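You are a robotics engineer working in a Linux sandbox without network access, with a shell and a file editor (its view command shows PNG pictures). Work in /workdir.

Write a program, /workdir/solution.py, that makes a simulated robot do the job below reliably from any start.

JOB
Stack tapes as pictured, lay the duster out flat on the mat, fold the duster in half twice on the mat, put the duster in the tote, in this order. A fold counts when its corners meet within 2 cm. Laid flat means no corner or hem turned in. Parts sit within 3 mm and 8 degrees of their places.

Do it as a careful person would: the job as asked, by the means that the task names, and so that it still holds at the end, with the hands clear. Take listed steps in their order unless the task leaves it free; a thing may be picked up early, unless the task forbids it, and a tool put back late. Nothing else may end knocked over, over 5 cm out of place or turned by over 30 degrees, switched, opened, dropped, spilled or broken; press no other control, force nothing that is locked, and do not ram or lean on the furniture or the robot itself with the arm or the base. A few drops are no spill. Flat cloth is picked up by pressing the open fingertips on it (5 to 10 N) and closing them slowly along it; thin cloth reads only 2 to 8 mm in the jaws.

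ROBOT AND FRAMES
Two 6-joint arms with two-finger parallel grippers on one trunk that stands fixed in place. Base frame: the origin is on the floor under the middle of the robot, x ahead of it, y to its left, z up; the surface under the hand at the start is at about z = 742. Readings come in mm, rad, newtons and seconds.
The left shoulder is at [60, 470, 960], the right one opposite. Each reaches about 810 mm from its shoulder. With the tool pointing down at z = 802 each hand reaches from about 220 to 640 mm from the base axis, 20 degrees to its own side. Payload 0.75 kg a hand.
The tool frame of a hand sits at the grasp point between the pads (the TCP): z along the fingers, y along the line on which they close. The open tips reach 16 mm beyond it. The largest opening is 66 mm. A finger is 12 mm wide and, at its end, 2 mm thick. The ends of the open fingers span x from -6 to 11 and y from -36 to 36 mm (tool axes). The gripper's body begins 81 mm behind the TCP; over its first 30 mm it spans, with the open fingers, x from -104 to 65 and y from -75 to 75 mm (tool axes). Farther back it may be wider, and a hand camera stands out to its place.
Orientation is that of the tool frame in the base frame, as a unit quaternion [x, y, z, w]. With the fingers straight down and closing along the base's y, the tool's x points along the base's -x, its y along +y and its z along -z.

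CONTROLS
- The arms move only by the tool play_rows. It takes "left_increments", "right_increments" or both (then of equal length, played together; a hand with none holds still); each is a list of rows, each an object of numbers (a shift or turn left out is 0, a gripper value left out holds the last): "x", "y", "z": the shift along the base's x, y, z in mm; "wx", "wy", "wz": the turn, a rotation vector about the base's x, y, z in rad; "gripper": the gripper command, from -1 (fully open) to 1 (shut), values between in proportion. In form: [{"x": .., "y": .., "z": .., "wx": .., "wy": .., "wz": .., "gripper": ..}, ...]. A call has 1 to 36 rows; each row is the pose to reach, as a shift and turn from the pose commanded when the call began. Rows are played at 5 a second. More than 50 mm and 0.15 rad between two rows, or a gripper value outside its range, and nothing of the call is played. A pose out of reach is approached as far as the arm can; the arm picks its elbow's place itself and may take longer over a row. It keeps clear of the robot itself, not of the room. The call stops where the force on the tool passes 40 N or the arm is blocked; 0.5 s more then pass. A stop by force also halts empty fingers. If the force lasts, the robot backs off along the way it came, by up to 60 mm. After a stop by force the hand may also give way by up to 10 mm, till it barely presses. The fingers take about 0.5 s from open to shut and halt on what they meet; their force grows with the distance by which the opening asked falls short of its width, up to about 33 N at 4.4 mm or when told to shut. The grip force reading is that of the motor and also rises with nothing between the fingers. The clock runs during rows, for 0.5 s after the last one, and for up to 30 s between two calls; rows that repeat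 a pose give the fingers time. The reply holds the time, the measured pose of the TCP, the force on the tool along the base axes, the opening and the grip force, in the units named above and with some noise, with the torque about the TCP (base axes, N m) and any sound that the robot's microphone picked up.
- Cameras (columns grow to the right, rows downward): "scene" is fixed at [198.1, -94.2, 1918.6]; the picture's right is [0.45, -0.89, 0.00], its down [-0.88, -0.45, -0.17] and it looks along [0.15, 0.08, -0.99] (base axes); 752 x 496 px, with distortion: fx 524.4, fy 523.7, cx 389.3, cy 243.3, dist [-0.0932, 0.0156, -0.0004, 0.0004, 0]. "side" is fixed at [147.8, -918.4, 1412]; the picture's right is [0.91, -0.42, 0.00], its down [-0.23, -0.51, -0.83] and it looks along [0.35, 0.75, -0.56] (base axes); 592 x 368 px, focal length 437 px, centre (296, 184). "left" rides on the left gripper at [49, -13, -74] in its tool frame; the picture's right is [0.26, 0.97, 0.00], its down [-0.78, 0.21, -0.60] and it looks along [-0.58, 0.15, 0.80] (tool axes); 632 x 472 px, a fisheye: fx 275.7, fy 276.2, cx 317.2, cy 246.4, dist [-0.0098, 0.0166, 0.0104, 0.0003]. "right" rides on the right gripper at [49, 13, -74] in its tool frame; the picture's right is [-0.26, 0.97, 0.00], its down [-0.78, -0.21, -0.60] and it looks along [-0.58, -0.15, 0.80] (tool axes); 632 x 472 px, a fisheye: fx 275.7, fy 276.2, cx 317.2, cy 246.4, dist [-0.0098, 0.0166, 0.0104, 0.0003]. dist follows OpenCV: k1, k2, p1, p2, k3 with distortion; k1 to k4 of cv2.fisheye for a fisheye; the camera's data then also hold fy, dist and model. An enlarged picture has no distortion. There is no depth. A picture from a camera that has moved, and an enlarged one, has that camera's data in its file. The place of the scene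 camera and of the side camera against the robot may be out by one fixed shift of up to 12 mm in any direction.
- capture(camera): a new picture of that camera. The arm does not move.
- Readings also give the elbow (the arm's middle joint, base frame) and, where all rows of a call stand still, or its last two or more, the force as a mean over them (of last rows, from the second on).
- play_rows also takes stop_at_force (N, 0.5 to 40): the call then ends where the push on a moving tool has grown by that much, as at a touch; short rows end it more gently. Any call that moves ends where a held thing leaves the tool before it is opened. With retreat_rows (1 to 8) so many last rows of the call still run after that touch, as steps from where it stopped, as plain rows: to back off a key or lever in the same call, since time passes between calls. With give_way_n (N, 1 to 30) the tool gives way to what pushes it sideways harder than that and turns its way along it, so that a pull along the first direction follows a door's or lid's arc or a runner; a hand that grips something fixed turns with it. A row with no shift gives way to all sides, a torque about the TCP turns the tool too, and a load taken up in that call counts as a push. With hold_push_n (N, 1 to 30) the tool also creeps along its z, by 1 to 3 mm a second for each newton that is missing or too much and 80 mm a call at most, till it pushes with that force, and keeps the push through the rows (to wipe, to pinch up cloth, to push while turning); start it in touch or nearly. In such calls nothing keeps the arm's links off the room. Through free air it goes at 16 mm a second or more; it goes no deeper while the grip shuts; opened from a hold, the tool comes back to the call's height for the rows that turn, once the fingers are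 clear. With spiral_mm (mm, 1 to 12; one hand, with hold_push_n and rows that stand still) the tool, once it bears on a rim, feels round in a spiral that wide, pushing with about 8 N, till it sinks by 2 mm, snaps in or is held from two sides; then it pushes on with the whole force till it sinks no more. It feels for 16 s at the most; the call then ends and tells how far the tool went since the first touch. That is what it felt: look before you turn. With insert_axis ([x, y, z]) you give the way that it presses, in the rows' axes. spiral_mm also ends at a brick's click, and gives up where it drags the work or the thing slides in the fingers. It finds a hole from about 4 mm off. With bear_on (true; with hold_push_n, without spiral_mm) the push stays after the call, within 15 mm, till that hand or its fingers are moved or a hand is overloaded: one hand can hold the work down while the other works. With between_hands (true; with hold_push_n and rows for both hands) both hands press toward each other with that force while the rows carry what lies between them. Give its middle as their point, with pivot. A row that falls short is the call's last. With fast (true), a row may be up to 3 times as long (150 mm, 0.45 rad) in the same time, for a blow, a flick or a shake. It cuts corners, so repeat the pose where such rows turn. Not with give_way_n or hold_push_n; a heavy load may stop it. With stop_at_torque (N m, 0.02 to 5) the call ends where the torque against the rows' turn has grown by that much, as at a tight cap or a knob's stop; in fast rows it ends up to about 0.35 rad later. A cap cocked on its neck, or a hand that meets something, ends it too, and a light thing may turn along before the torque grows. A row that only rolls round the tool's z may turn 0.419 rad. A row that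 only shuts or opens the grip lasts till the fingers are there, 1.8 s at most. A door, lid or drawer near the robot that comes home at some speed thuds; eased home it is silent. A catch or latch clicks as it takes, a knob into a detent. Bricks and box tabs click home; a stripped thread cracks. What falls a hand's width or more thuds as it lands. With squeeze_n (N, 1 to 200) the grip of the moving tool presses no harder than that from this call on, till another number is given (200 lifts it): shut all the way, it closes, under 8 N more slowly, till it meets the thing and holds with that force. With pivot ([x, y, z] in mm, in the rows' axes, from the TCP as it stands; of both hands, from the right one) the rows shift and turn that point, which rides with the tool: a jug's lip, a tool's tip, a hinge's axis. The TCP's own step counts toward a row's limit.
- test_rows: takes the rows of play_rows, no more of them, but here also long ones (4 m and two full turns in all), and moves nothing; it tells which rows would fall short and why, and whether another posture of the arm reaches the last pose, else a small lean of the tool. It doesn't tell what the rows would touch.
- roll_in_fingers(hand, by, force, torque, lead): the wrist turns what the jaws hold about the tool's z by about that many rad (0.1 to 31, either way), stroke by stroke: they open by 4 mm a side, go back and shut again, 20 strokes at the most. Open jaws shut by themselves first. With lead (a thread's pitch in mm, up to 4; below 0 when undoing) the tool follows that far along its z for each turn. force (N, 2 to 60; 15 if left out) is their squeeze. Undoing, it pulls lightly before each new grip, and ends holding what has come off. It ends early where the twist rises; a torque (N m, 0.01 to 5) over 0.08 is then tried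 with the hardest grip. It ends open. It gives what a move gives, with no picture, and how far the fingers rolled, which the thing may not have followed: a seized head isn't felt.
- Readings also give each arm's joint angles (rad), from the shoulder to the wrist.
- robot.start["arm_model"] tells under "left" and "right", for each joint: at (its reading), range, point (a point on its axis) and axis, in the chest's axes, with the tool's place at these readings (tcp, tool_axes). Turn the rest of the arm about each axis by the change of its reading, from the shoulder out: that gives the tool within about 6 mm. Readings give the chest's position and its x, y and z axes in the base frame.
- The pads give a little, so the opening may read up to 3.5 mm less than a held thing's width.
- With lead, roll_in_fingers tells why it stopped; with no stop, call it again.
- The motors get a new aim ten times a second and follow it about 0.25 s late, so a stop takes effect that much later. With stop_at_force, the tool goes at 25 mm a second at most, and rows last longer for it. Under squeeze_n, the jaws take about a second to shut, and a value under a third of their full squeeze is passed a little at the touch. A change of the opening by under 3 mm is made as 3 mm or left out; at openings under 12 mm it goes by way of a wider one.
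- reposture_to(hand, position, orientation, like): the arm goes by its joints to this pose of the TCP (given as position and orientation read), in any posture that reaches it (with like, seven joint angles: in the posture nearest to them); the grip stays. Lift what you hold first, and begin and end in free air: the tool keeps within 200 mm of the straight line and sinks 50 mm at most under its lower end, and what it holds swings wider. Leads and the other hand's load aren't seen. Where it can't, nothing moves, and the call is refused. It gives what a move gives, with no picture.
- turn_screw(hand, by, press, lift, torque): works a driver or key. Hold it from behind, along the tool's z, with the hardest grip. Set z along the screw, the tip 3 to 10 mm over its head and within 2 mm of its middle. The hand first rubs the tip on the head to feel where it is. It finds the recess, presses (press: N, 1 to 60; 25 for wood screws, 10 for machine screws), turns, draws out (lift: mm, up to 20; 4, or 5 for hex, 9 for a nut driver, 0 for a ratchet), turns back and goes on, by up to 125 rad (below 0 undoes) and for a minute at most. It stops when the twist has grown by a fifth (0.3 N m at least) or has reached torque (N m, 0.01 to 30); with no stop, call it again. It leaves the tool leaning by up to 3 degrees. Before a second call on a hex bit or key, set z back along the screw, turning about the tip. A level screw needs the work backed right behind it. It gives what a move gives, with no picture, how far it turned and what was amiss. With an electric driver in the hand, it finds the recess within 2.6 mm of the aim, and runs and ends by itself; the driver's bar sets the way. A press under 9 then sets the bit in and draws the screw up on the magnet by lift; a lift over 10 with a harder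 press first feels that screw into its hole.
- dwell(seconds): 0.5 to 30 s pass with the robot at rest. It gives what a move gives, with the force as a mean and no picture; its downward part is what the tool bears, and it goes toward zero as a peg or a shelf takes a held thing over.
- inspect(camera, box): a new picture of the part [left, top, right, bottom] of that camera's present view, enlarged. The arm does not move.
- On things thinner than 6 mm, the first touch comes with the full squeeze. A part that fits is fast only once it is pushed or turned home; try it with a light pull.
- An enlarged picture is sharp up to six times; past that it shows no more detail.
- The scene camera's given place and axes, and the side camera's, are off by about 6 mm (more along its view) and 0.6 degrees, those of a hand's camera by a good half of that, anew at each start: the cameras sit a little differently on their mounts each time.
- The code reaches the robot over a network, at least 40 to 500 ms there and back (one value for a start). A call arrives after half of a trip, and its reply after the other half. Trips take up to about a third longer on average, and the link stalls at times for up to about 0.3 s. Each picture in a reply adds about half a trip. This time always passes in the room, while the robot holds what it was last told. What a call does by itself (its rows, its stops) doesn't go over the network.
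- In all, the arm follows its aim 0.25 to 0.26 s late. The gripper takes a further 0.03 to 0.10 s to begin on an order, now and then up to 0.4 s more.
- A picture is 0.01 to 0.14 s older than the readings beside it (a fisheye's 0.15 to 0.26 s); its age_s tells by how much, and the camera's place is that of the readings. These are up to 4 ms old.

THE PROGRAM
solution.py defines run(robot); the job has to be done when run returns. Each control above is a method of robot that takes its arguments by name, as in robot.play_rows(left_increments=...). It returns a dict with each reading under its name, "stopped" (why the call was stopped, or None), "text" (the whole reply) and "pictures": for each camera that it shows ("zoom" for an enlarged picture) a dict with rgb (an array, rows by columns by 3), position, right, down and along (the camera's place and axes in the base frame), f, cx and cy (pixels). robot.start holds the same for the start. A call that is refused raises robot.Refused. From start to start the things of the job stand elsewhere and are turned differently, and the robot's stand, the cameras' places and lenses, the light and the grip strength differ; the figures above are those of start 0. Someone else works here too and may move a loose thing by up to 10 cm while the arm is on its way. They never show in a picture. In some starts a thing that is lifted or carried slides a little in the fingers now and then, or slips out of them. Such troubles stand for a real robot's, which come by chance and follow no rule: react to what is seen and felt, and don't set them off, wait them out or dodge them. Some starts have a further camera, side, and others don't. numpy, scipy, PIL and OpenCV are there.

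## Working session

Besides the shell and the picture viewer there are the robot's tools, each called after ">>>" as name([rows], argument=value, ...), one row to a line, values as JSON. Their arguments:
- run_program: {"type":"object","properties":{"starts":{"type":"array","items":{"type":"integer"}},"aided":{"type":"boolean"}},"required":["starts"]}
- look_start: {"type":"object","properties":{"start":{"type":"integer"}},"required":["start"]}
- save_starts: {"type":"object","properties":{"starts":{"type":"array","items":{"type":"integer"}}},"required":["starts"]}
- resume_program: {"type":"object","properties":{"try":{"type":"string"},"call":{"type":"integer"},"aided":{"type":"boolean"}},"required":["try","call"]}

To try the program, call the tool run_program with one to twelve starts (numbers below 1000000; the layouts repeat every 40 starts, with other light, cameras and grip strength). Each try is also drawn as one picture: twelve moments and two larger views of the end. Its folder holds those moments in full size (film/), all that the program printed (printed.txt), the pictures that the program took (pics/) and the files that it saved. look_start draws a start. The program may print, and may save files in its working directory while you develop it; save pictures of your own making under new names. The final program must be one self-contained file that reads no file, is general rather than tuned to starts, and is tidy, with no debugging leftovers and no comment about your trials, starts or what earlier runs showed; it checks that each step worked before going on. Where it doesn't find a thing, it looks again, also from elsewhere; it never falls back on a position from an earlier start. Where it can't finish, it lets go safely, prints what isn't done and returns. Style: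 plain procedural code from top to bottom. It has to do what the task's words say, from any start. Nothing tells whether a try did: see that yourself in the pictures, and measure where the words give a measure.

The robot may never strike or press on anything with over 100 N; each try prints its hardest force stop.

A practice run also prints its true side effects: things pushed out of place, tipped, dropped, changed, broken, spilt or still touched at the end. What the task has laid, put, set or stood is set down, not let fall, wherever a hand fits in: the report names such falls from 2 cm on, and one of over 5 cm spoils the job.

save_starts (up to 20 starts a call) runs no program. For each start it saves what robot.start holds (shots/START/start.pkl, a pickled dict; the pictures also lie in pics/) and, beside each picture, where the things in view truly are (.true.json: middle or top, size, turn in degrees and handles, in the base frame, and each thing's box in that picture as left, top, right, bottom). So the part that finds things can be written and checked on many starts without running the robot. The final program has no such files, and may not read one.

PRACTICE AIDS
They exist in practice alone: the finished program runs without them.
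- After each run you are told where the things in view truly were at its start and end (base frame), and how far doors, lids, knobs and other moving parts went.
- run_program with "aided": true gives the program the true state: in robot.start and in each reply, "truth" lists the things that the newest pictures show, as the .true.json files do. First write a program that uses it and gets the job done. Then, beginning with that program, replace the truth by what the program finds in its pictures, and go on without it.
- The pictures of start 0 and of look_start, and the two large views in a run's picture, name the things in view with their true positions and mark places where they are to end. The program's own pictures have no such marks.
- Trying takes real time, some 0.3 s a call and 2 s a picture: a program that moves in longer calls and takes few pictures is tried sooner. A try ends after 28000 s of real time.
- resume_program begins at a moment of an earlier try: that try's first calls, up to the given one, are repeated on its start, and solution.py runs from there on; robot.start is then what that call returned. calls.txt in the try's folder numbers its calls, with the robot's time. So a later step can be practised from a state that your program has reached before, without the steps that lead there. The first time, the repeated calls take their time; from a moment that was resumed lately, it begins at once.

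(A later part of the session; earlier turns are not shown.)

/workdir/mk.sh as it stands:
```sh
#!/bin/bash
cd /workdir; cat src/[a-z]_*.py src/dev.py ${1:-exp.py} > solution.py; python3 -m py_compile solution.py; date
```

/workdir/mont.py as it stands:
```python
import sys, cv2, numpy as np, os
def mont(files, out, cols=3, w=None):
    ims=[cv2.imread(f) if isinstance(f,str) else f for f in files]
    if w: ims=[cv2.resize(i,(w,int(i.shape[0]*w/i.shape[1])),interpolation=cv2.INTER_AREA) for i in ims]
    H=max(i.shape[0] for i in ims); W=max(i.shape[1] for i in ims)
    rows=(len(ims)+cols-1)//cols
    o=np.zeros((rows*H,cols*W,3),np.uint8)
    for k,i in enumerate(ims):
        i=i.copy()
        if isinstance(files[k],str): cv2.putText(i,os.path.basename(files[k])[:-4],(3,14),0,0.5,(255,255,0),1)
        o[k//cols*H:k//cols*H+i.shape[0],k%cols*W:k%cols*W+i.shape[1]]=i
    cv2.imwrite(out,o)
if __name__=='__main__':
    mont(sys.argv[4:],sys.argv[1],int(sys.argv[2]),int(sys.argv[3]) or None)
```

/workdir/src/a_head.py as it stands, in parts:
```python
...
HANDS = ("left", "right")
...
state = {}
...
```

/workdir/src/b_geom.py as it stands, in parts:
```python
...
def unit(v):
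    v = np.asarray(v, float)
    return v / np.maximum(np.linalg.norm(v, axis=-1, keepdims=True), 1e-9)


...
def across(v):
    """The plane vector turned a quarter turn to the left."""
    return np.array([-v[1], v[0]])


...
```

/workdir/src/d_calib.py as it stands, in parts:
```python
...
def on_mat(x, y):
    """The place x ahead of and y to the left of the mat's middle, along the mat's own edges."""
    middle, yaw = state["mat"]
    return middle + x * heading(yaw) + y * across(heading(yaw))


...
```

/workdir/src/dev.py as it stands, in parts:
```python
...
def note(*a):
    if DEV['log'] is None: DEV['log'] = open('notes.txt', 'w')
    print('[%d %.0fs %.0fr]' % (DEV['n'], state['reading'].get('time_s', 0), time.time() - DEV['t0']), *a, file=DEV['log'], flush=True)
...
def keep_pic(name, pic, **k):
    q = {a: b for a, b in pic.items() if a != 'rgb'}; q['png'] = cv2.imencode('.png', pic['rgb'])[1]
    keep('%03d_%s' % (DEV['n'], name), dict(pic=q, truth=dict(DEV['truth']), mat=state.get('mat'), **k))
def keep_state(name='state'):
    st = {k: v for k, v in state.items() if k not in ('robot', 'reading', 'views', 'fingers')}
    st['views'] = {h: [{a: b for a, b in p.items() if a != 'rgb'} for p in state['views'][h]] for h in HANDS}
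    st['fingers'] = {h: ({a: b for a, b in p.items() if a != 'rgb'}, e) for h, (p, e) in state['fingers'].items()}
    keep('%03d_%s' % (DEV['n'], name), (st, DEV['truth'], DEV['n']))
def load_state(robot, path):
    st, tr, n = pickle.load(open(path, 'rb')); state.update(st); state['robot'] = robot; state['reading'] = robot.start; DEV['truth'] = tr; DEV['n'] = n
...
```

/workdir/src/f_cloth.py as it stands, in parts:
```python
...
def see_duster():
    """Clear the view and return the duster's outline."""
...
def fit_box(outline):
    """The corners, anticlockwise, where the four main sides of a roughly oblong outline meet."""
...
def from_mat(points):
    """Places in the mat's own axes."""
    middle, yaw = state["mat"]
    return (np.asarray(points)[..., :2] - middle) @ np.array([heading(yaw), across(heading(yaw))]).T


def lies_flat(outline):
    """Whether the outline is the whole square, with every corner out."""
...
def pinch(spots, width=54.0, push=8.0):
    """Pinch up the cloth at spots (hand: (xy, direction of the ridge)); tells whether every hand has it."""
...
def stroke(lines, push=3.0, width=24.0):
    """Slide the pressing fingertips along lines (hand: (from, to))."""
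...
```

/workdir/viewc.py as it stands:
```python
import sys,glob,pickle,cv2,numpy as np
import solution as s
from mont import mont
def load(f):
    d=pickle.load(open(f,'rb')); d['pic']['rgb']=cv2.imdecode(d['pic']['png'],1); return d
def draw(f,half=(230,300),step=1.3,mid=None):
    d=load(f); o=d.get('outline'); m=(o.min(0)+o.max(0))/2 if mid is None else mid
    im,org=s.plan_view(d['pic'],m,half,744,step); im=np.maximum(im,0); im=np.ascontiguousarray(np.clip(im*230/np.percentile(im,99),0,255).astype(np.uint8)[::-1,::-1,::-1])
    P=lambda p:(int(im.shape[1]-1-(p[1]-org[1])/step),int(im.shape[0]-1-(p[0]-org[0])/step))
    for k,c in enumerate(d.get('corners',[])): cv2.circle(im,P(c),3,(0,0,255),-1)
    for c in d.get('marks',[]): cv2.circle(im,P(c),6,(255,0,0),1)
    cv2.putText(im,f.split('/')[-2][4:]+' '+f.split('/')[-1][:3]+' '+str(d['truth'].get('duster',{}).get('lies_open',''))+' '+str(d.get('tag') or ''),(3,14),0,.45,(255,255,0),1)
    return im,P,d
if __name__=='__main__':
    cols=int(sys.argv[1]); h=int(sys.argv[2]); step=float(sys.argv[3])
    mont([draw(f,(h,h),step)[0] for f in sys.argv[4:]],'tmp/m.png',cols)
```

View /workdir/tmp/m.png

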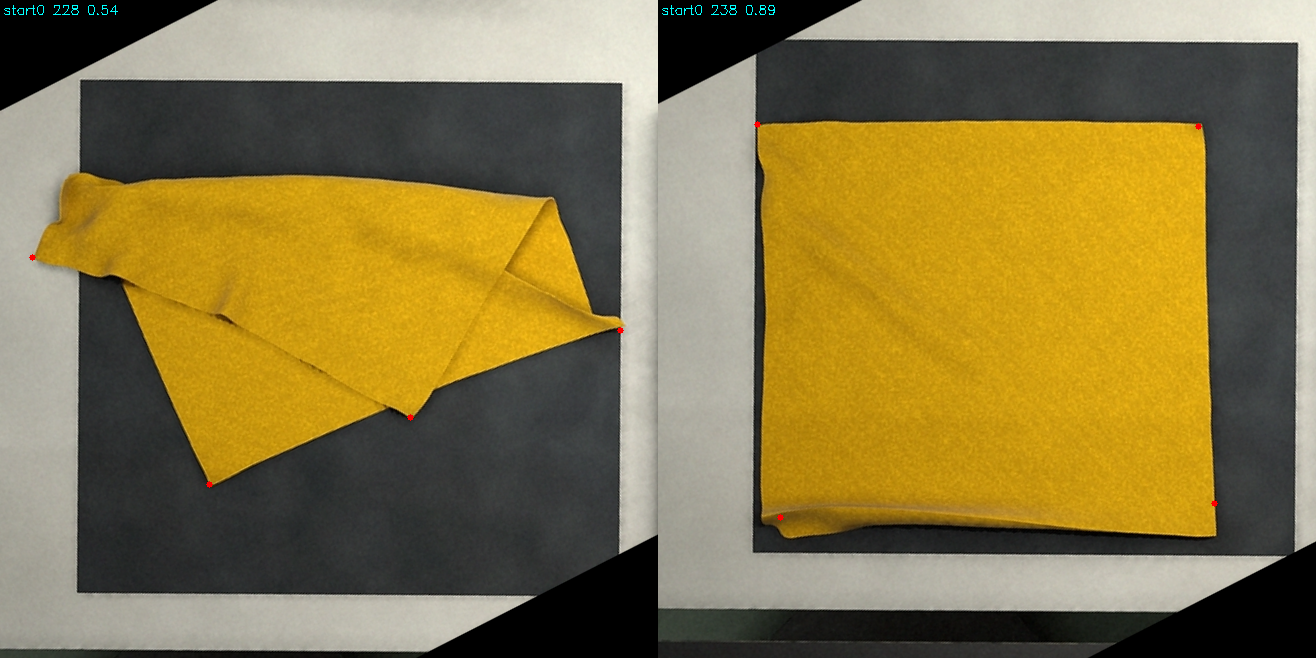

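```bash
cd /workdir && cat >> src/dev.py <<'E'
def snap(hand, tag, box=(200, 70, 460, 270)):
    keep_pic('p_' + tag, dict(state['robot'].inspect(camera=hand, box=list(box))['pictures']['zoom']))
def named_corners(o):
    c = fit_box(o); m = from_mat(c) - from_mat(c).mean(0)
    return {k: c[np.argmax(m @ v)] for k, v in dict(nl=(-1, 1), nr=(-1, -1), fl=(1, 1), fr=(1, -1)).items()}
E
cat > exp.py <<'E'
@guarded
def run(robot):
    load_state(robot, '/workdir/runs/021_start0/238_state.pkl')
    stroke({'left': (on_mat(100, 165), on_mat(146, 140)), 'right': (on_mat(100, -100), on_mat(146, -137))}, width=14.)
    o = see_duster(); lies_flat(o)
    c = named_corners(o); e = unit(c['nl'] - c['nr']); n = -across(e)
    sp = {'left': (c['nl'] - 12 * e + 16 * n, e), 'right': (c['nr'] + 12 * e + 16 * n, e)}
    note(pinch(sp, 42.))
    for h in HANDS: snap(h, h)
    keep_state('held')
E
./mk.sh
```

```text
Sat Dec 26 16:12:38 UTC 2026
```

>>> resume_program(try="021_start0", call=238, aided=true)

```text
start 0: the program ran to its end; ended at 426 s after 23 calls; force stops 0; side effects: duster is still touched; picture: runs/022_start0/film.png
truly, at the start (base frame, mm): black tape roll middle [372.0, 129.0, 749.0], turned 34.0 degrees; red tape roll middle [277.0, 145.0, 749.0], turned 92.0 degrees; green tape roll middle [330.0, 399.0, 749.0], turned 91.0 degrees; yellow tape roll middle [356.0, 279.0, 749.0], turned -162.0 degrees; duster middle [538.0, 201.0, 758.0], its own corners [[592.0, 240.0, 741.0], [631.0, 174.0, 754.0], [463.0, 193.0, 741.0], [465.0, 296.0, 741.0]], 26% lying open; mat top [418.0, -118.0, 742.0], turned -90.0 degrees; tote top [463.0, -453.0, 744.0], turned -90.0 degrees
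truly, at the end (base frame, mm): black tape roll middle [303.0, -454.0, 753.0], turned -43.0 degrees; red tape roll middle [302.0, -454.0, 772.0], turned 24.0 degrees; green tape roll middle [303.0, -453.0, 791.0], turned -19.0 degrees; yellow tape roll middle [303.0, -452.0, 810.0], turned 106.0 degrees; duster middle [409.0, -104.0, 750.0], its own corners [[277.0, -265.0, 780.0], [568.0, -257.0, 750.0], [559.0, 58.0, 743.0], [270.0, 46.0, 774.0]], 94% lying open; mat top [418.0, -118.0, 742.0], turned -90.0 degrees; tote top [463.0, -453.0, 744.0], turned -90.0 degrees; tote middle [418.0, -453.0, 782.0], turned -90.0 degrees
```

```bash
cd /workdir && cat > v.py <<'E'
import sys,glob,cv2,numpy as np
from viewc import load,draw
from mont import mont
# v.py COLS SIZE files : cloth plan views and raw pictures in one montage
size=int(sys.argv[2]); ims=[]
for f in sys.argv[3:]:
    if f.endswith('_cloth.pkl'): im=draw(f,(215,215),430/size)[0]
    elif f.endswith('.png'): im=cv2.imread(f)
    else:
        d=load(f); im=d['pic']['rgb'][:,:,::-1].astype(np.float32); im=np.ascontiguousarray(np.clip(im*235/np.percentile(im,99.5),0,255).astype(np.uint8))
        cv2.putText(im,f.split('/')[-2][:3]+' '+f.split('/')[-1][:-4],(3,24),0,.8,(255,255,0),2)
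    k=size/max(im.shape[:2]); ims.append(cv2.resize(im,None,fx=k,fy=k,interpolation=cv2.INTER_AREA))
mont(ims,'tmp/m.png',int(sys.argv[1]))
E
cut -c1-190 runs/022_start0/notes.txt; python3 v.py 3 520 runs/022_start0/*_cloth.pkl runs/022_start0/*_p_*.pkl
```

```text
[242 394s 117r] near [-0.1  0.3  3.6] left tip [520.2  42.4 745.6] lag [-0.1  0.3  2.6] [-0.  -0.2 -0. ] F [-0.7, 0.8, 7.3] w 13.7 gf 0.2
[242 394s 117r] near [-2.  -0.6  3.4] right tip [ 516.6 -223.5  745.4] lag [-1.9 -0.5  2.4] [-0.3  0.2  0.1] F [-7.5, -3.3, 9.0] w 14.4 gf 0.1
[244 398s 126r] stroked [-7.5 -0.5] left tip [558.6  16.3 746.9] lag [0. 0. 0.] [0. 0. 0.] F [-3.0, 2.3, 2.3] w 13.7 gf 0.1
[244 398s 126r] stroked [-5.7 17.2] right tip [ 558.6 -243.   745.8] lag [0. 0. 0.] [0. 0. 0.] F [-14.2, -3.1, 6.3] w 13.7 gf 0.2
[248 403s 133r] cloth open 1.09 0.98 [[-142, -141, 743], [162, -139, 750], [152, 168, 743], [-158, 166, 743]]
[248 403s 133r] flat? open 1.086 sides [303.8 320.2 315.8 311. ] gaps [ 5.7 10.1  1.8  1. ] stray 8.6 at [[-160.0, 170.0], [-152.0, -150.0], [164.0, -142.0], [144.0, 169.0]]
[252 411s 139r] near [-0.2  0.3  2.7] left tip [276.3  37.8 744.7] lag [-0.1  0.2  1.7] [ 0.1 -0.   0.1] F [-3.0, 5.8, 6.7] w 41.4 gf 0.1
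[252 411s 139r] near [-0.3  1.1  3.5] right tip [ 282.1 -257.4  745.5] lag [-0.4  1.1  2.5] [-0.  -0.2  0.3] F [-4.8, -3.3, 14.4] w 41.0 gf 0.0
[255 415s 148r] bed {'left': ([3.2, -3.0, 2.3], 744.33, 745.9), 'right': ([3.7, -3.2, -1.8], 747.08, 745.56)}
[256 417s 151r]   got {'left': (1.8, 743.82), 'right': (-2.3, 745.18)}
[257 418s 153r]   got {'left': (2.2, 744.0), 'right': (-2.2, 745.17)}
[258 425s 170r] pinch left [-143.8  158.9] off [ 6.  -2.8  2.6] ridge -0.00 lean 0.05 w 2.9 corner [  5.2 291.1]
[258 425s 170r] pinch right [-135.9 -137.2] off [3.9 1.6 3.5] ridge 0.01 lean 0.04 w 8.6 corner [  8.8 289. ]
[259 426s 174r] lifted left tip [272.8  38.2 774. ] lag [0. 0. 0.] [-0.  0. -0.] F [-0.2, -4.4, -4.0] w 2.5 gf 6.4
[259 426s 174r] lifted right tip [ 280.9 -258.1  780.8] lag [0. 0. 0.] [ 0. -0.  0.] F [-0.5, 1.9, -5.4] w 7.9 gf 32.9
[259 426s 174r] True
```

View /workdir/tmp/m.png

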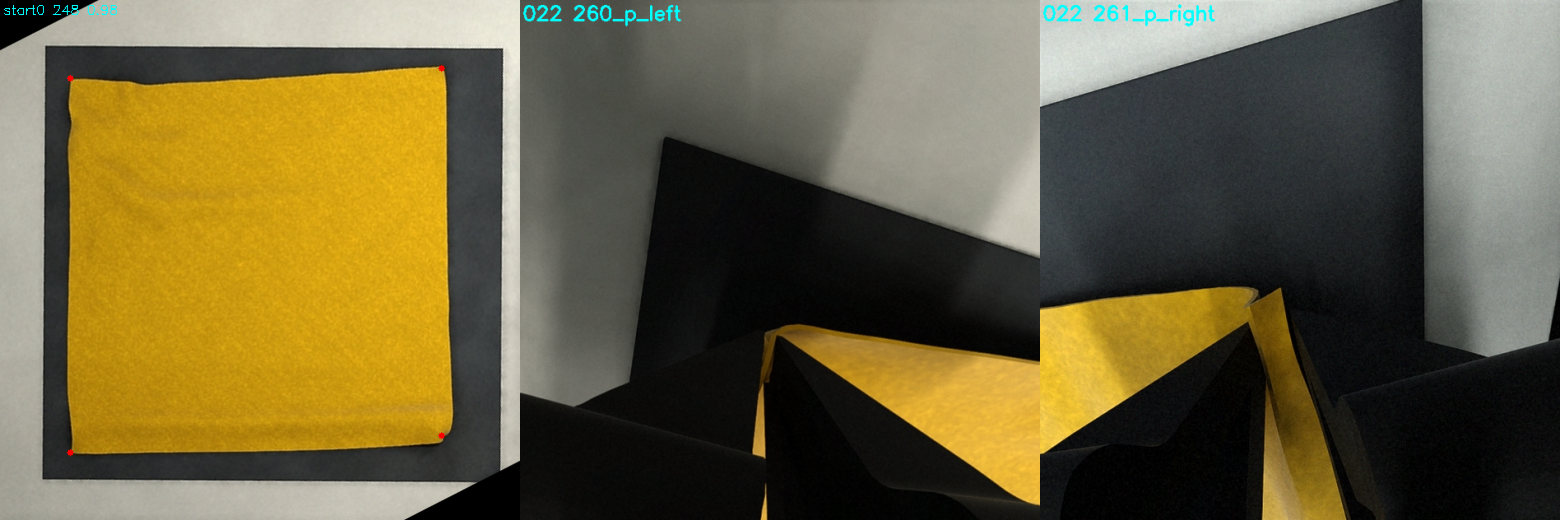

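```bash
cd /workdir && ls && wc -l src/*.py && cat src/a_head.py src/b_geom.py src/c_arm.py
```

```text
__pycache__
an1.py
an2.py
an3.py
an4.py
an5.py
an6.py
e2.py
exp.py
lib0.py
mk.sh
mont.py
pics
runs
shots
solution.py
src
start0
t1.py
t2.py
t3.py
t4.py
tmp
v.py
viewc.py
vis0.py
vp.py
   35 src/a_head.py
  173 src/b_geom.py
  202 src/c_arm.py
  186 src/d_calib.py
   71 src/dev.py
  350 src/e_tapes.py
  430 src/f_cloth.py
 1447 total
"""Stack four tape rolls on the tote's peg, spread the duster, fold it twice and put it in the tote.

Lengths are mm, angles rad. A pose is a pair (position, rotation matrix). The mat is the common
reference: the scene camera and both arms are calibrated against its edges, and all places below
are in that frame unless they are called "read" (as the motors report them).
"""
import cv2
import numpy as np
from scipy.ndimage import gaussian_filter1d, map_coordinates, minimum_filter1d
from scipy.optimize import least_squares, minimize
from scipy.spatial.transform import Rotation

HANDS = ("left", "right")
OTHER = {"left": "right", "right": "left"}
SIDE = {"left": 1.0, "right": -1.0}
UP = np.array([0.0, 0.0, 1.0])

TABLE_Z, MAT_Z = 740.0, 742.0
MAT_HALF = np.array([180.0, 190.0])
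TOTE_HALF, TOTE_FLOOR_Z, TOTE_RIM_Z = np.array([160.0, 115.0]), 744.0, 765.0
PEG_OFFSET, PEG_TOP_Z, PEG_TOP_RADIUS = 116.0, 824.0, 11.3
TAPE_ORDER = ("black", "red", "green", "yellow")        # from the bottom up, as the leaflet pictures it
TAPE_RADIUS, TAPE_HEIGHT, CORE_RADIUS = 29.0, 19.0, 17.6
DUSTER_SIDE = 300.0
UPPER_ARM, FOREARM, WRIST_TO_TCP = 305.9, 300.0, 199.7
OPENING = 66.0
TIP = np.array([5.0, 0.0, 16.0])        # midway between the fingertips, in the tool frame

state = {}


class Unfinished(Exception):
    """A step cannot be completed."""


# ---------------------------------------------------------------- geometry

def unit(v):
    v = np.asarray(v, float)
    return v / np.maximum(np.linalg.norm(v, axis=-1, keepdims=True), 1e-9)


def norm(v):
    return np.linalg.norm(v, axis=-1)


def turn(rotvec):
    return cv2.Rodrigues(np.asarray(rotvec, float))[0]


def turn_between(start, end):
    return Rotation.from_matrix(end @ start.T).as_rotvec()


def wrap(angle, period=2 * np.pi):
    return (angle + period / 2) % period - period / 2


def bearing(v):
    return np.arctan2(v[1], v[0])


def heading(yaw):
    return np.array([np.cos(yaw), np.sin(yaw)])


def across(v):
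    """The plane vector turned a quarter turn to the left."""
    return np.array([-v[1], v[0]])


def at(xy, z):
    return np.array([xy[0], xy[1], z], float)


def tool(yaw, lean=0.0, toward=None):
    """Fingers pointing down and closing across the bearing yaw, then leaned toward a bearing (yaw if none)."""
    upright = np.column_stack([at(-heading(yaw), 0), at(across(heading(yaw)), 0), -UP])
    return turn(at(-lean * across(heading(yaw if toward is None else toward)), 0)) @ upright


def tilt_of(rotation):
    """The rotation vector by which a tool leans from pointing straight down."""
    axis = np.cross(-UP, rotation[:, 2])
    return unit(axis) * np.arctan2(norm(axis), -rotation[2, 2])


def yaw_of(rotation):
    """The yaw of a tool rotation once its lean is taken out."""
    return bearing(-(turn(-tilt_of(rotation)) @ rotation)[:2, 0])


def tip_pose(point, rotation):
    """The tool pose that has its fingertips at point."""
    return np.asarray(point, float) - rotation @ TIP, rotation


def line(start, end, count):
    return list(np.linspace(start, end, count + 1)[1:])


def blend(start, end, share):
    return (start[0] + share * (end[0] - start[0]),
            turn(share * turn_between(start[1], end[1])) @ start[1])


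# ---------------------------------------------------------------- cameras

def given_pose(pic):
    u, _, v = np.linalg.svd(np.column_stack([pic["right"], pic["down"], pic["along"]]))
    return np.array(pic["position"], float), u @ v


def project(pic, points, pose=None):
    """Pixels at which points appear."""
    place, axes = pose or pic["pose"]
    x, y, z = ((np.atleast_2d(points) - place) @ axes).T
    if pic.get("model") == "fisheye":
        radius = np.maximum(np.hypot(x, y), 1e-9)
        angle = np.arctan2(radius, z)
        scale = angle * np.polyval(np.r_[pic["dist"][::-1], 1], angle ** 2) / radius
        x, y = x * scale, y * scale
    else:
        x, y = x / np.maximum(z, 1), y / np.maximum(z, 1)
        if "dist" in pic:
            k1, k2, p1, p2, k3 = pic["dist"]
            r2 = np.minimum(x * x + y * y, 2.0)
            scale = 1 + r2 * (k1 + r2 * (k2 + r2 * k3))
            x, y = (x * scale + 2 * p1 * x * y + p2 * (r2 + 2 * x * x),
                    y * scale + 2 * p2 * x * y + p1 * (r2 + 2 * y * y))
    return np.column_stack([pic["f"] * x + pic["cx"], pic.get("fy", pic["f"]) * y + pic["cy"]])


def sample(image, pixels):
    """Values of a one-channel image at pixels (..., 2); NaN outside it."""
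    return map_coordinates(image, [pixels[..., 1], pixels[..., 0]], order=1, cval=np.nan)


def smooth(image, sigma):
    return cv2.GaussianBlur(image.astype(np.float32), (0, 0), sigma)


def plan_view(pic, middle, half, z, step):
    """The picture redrawn on the level z: rows run along x, columns along y, step mm a pixel.

    Returns the colours (negative where the picture ends) and the place of pixel (0, 0)."""
    half = np.broadcast_to(half, 2)
    origin = np.asarray(middle, float)[:2] - half
    x, y = np.meshgrid(*[origin[i] + step * np.arange(int(2 * half[i] / step) + 1) for i in (0, 1)], indexing="ij")
    pixels = project(pic, np.column_stack([x.ravel(), y.ravel(), np.full(x.size, z)]))
    pixels = pixels.reshape(*x.shape, 2).astype(np.float32)
    colours = cv2.remap(pic["rgb"].astype(np.float32), pixels, None, cv2.INTER_LINEAR, borderValue=(-1, -1, -1))
    return colours, origin


def edge_normals(pic, points, tangents, outward, pose):
    """Pixels of points on an edge and the picture's unit normals there, pointing outward."""
    pixels = project(pic, points, pose)
    along = unit(project(pic, points + 0.1 * tangents, pose) - pixels)
    normals = np.column_stack([along[:, 1], -along[:, 0]])
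    sense = np.sign(((project(pic, points + 0.1 * outward, pose) - pixels) * normals).sum(1))
    return pixels, normals * sense[:, None]


def strongest_steps(pixels, normals, width, strength):
    """Where, within width pixels along each normal, strength(lines of pixels) peaks, and how high."""
    offsets = np.arange(-width - 3, width + 3.01, 0.5)
    score = np.nan_to_num(strength(pixels[:, None] + offsets[None, :, None] * normals[:, None]))
    best = np.clip(score.argmax(1), 1, score.shape[1] - 2)
    before, peak, after = (score[np.arange(len(best)), best + i] for i in (-1, 0, 1))
    shift = np.clip(0.5 * (before - after) / np.minimum(before - 2 * peak + after, -1e-6), -1, 1)
    return pixels + (offsets[6:-6][best] + 0.5 * shift)[:, None] * normals, peak


def rise(values):
    """The growth over one pixel along the lines that strongest_steps samples."""
    return values[:, 7:-5] - values[:, 5:-7]


def edge_misfit(pic, edge, pose):
    points, pixels, normals = edge
    return ((project(pic, points, pose) - pixels) * normals).sum(1)


def look(camera):
    """A new picture, with the camera's calibrated pose under "pose"."""
    pic = dict(state["robot"].capture(camera=camera)["pictures"][camera])
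    if camera in HANDS:
        pic["given"], pic["read"] = given_pose(pic), read_pose(camera)
        pic["joints"] = joint_axes(camera, pic["read"])
        pic["pose"] = hand_camera_pose(pic, state["errors"][camera])
    else:
        pic["pose"] = state.get("scene_pose") or given_pose(pic)
    return pic


def look_closely(middle, radius):
    """An enlarged scene picture of all that lies within radius of the point middle."""
    scene = state["scene"]
    ring = [middle + at(radius * heading(a), 0) for a in np.linspace(0, 2 * np.pi, 16)]
    pixels = project(scene, np.array(ring))
    size = scene["rgb"].shape[1::-1]
    box = np.r_[np.clip(pixels.min(0), 0, size), np.clip(pixels.max(0), 0, size)]
    pic = dict(state["robot"].inspect(camera="scene", box=[int(v) for v in box])["pictures"]["zoom"])
    pic["pose"] = state["scene_pose"]
    return pic


# ---------------------------------------------------------------- the arms

def read_pose(hand):
    reading = state["reading"]
    return (np.array(reading[hand + "_position"], float),
            Rotation.from_quat(reading[hand + "_orientation"]).as_matrix())


def grip_width(hand):
    return state["reading"][hand + "_grip_width"]


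def upper_arm_angles(hand, pose):
    """Wrist place from the shoulder and the upper arm's angle over the level, elbow up."""
    wrist = pose[0] - WRIST_TO_TCP * pose[1][:, 2] - state["shoulder"][hand]
    span = norm(wrist)
    bend = np.arccos(np.clip((UPPER_ARM ** 2 + span ** 2 - FOREARM ** 2) / (2 * UPPER_ARM * span), -1, 1))
    return wrist, np.arcsin(wrist[2] / span) + bend


def joint_axes(hand, pose):
    """A point on each joint's axis and the axis, from the shoulder out."""
    shoulder = state["shoulder"][hand]
    wrist, slope = upper_arm_angles(hand, pose)
    out = unit(wrist[:2])
    level = at(across(out), 0)
    elbow = UPPER_ARM * at(np.cos(slope) * out, np.sin(slope))
    forearm = unit(wrist - elbow)
    pitch = unit(np.cross(forearm, pose[1][:, 2]) + 0.01 * level)
    return [(shoulder, UP), (shoulder, level), (shoulder + elbow, level), (shoulder + wrist, forearm),
            (shoulder + wrist, pitch * np.sign(pitch @ level)), (shoulder + wrist, pose[1][:, 2])]


def arm_error(joints, errors):
    """The rigid move (rotation, shift) from where the hand is read to where it is.

    errors: six joint offsets, the turn and shift of the arm's foot, the shift and turn of the camera."""
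    rotation, shift = np.eye(3), np.zeros(3)
    turns = [(point, axis * angle) for (point, axis), angle in zip(joints, errors[:6])]
    for point, rotvec in turns[::-1] + [(joints[0][0], errors[6:9])]:
        step = turn(rotvec)
        rotation, shift = step @ rotation, step @ (shift - point) + point
    return rotation, shift + errors[9:12]


def mounted(pose, errors):
    return pose[0] + pose[1] @ errors[12:15], pose[1] @ turn(errors[15:18])


def hand_camera_pose(pic, errors):
    rotation, shift = arm_error(pic["joints"], errors)
    place, axes = mounted(pic["given"], errors)
    return rotation @ place + shift, rotation @ axes


def where(hand):
    """The hand's true pose."""
    pose = read_pose(hand)
    rotation, shift = arm_error(joint_axes(hand, pose), state["errors"][hand])
    return rotation @ pose[0] + shift, rotation @ pose[1]


def tip(hand):
    place, rotation = where(hand)
    return place + rotation @ TIP


def as_read(hand, pose):
    """What the motors read when the hand is truly at pose."""
    guess = pose
    for _ in range(2):
        rotation, shift = arm_error(joint_axes(hand, guess), state["errors"][hand])
        guess = rotation.T @ (pose[0] - shift), rotation.T @ pose[1]
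    return guess


def in_reach(hand, pose, spare=0.0):
    wrist, slope = upper_arm_angles(hand, as_read(hand, pose))
    return 170 < norm(wrist[:2]) and norm(wrist) < 588 - spare and slope > 0.19


def outward(hand, point):
    """The bearing of point from the hand's shoulder."""
    return bearing(np.asarray(point)[:2] - state["shoulder"][hand][:2])


def least_lean(hand, point, yaw, toward=None, most=0.8, spare=0.0):
    """The smallest lean with which the fingertips reach point, or None."""
    for lean in np.arange(0, most + 0.01, 0.04):
        if in_reach(hand, tip_pose(point, tool(yaw, lean, toward)), spare):
            return lean
    return None


def reaching(hand, point, yaw=None, lean=0.0):
    """The pose with the fingertips at point that leans outward by lean, or by as much more as it takes."""
    toward = outward(hand, point)
    yaw = toward if yaw is None else yaw
    needed = least_lean(hand, point, yaw, toward, 1.3, 4)
    return tip_pose(point, tool(yaw, max(lean, 1.3 if needed is None else needed), toward))


# ---------------------------------------------------------------- moving

def grip_value(width):
    return float(np.clip(1 - 2 * width / OPENING, -1, 1))


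def play(paths, widths=None, **options):
    """Play the paths (hand: one true pose a row). widths: hand: opening, one for all rows or one a row."""
    paths = {hand: [as_read(hand, pose) for pose in path] for hand, path in paths.items()}
    count = len(next(iter(paths.values())))
    for first in range(0, count, 36):
        arguments = {}
        for hand, path in paths.items():
            place, rotation = state["aim"][hand]
            rows = []
            for index, pose in list(enumerate(path))[first:first + 36]:
                step = np.r_[pose[0] - place, turn_between(rotation, pose[1])]
                rows.append(dict(zip(("x", "y", "z", "wx", "wy", "wz"), step.tolist())))
                if widths and hand in widths:
                    rows[-1]["gripper"] = grip_value(np.broadcast_to(widths[hand], count)[index])
            arguments[hand + "_increments"] = rows
        state["reading"] = state["robot"].play_rows(**arguments, **options)
        stopped = state["reading"]["stopped"] or "out of reach" in state["reading"]["text"]
        for hand, path in paths.items():
            state["aim"][hand] = read_pose(hand) if stopped or "hold_push_n" in options else path[first:first + 36][-1]
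        if stopped:
            return False
    return True


def aimed(hand):
    """The true pose that the hand was last sent to."""
    pose = state["aim"][hand]
    rotation, shift = arm_error(joint_axes(hand, pose), state["errors"][hand])
    return rotation @ pose[0] + shift, rotation @ pose[1]


def move(routes, step=35.0, rest=0, widths=None, **options):
    """Take the hands through their poses (hand: list of poses) together, step mm a row at most.

    The wrist turns the way that keeps it off its end stops."""
    def spelled_out(hand, pose):
        ahead = outward(hand, pose[0])
        return np.r_[pose[0], tilt_of(pose[1]), ahead + wrap(yaw_of(pose[1]) - ahead)]

    paths = {hand: [spelled_out(hand, aimed(hand))] for hand in routes}
    for leg in range(max(len(route) for route in routes.values())):
        ends = {hand: spelled_out(hand, route[min(leg, len(route) - 1)]) for hand, route in routes.items()}
        ways = [ends[hand] - paths[hand][-1] for hand in routes]
        count = int(max(max(norm(way[:3]) / step, norm(way[3:]) / 0.12) for way in ways)) + 1
        for hand in routes:
            paths[hand] += line(paths[hand][-1], ends[hand], count)
    return play({hand: [(row[:3], turn(row[3:6]) @ tool(row[6])) for row in path[1:] + path[-1:] * rest]
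                 for hand, path in paths.items()}, widths, **options)


def trust_reading(hand, share=1.0):
    """Take the hand's present lag behind its command as lasting, so that the next move makes up for it."""
    state["aim"][hand] = blend(state["aim"][hand], read_pose(hand), share)


def settle(poses, tolerance=1.5, height_tolerance=4.0, tries=4):
    """Correct the hands (hand: pose) until friction leaves them close to these poses."""
    for _ in range(tries):
        off = {hand: where(hand)[0] - pose[0] for hand, pose in poses.items()}
        late = [hand for hand in poses if norm(off[hand][:2]) > tolerance or abs(off[hand][2]) > height_tolerance]
        if not late:
            break
        for hand in late:
            trust_reading(hand)
        move({hand: [poses[hand]] for hand in late}, rest=1)


def set_grip(widths, rows=2, **options):
    return play({hand: [aimed(hand)] * rows for hand in widths}, widths, **options)


def raised(pose, height):
    return pose[0] + height * UP, pose[1]


def parked(hand):
    """A pose beside the work, out of the scene camera's way."""
    return np.array([300.0, 540.0 * SIDE[hand] - 40, 1000.0]), tool(0.0)


def park(hands=HANDS):
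    routes = {}
    for hand in hands:
        place, rotation = aimed(hand)
        if norm(place - parked(hand)[0]) > 40:
            over = place + rotation @ TIP
            clear = reaching(hand, at(over, max(over[2], 890)), yaw_of(rotation))
            routes[hand] = [clear, parked(hand)]
    if routes:
        move(routes, step=45, widths={hand: OPENING for hand in routes})
        for hand in routes:
            trust_reading(hand, 0.7)
```

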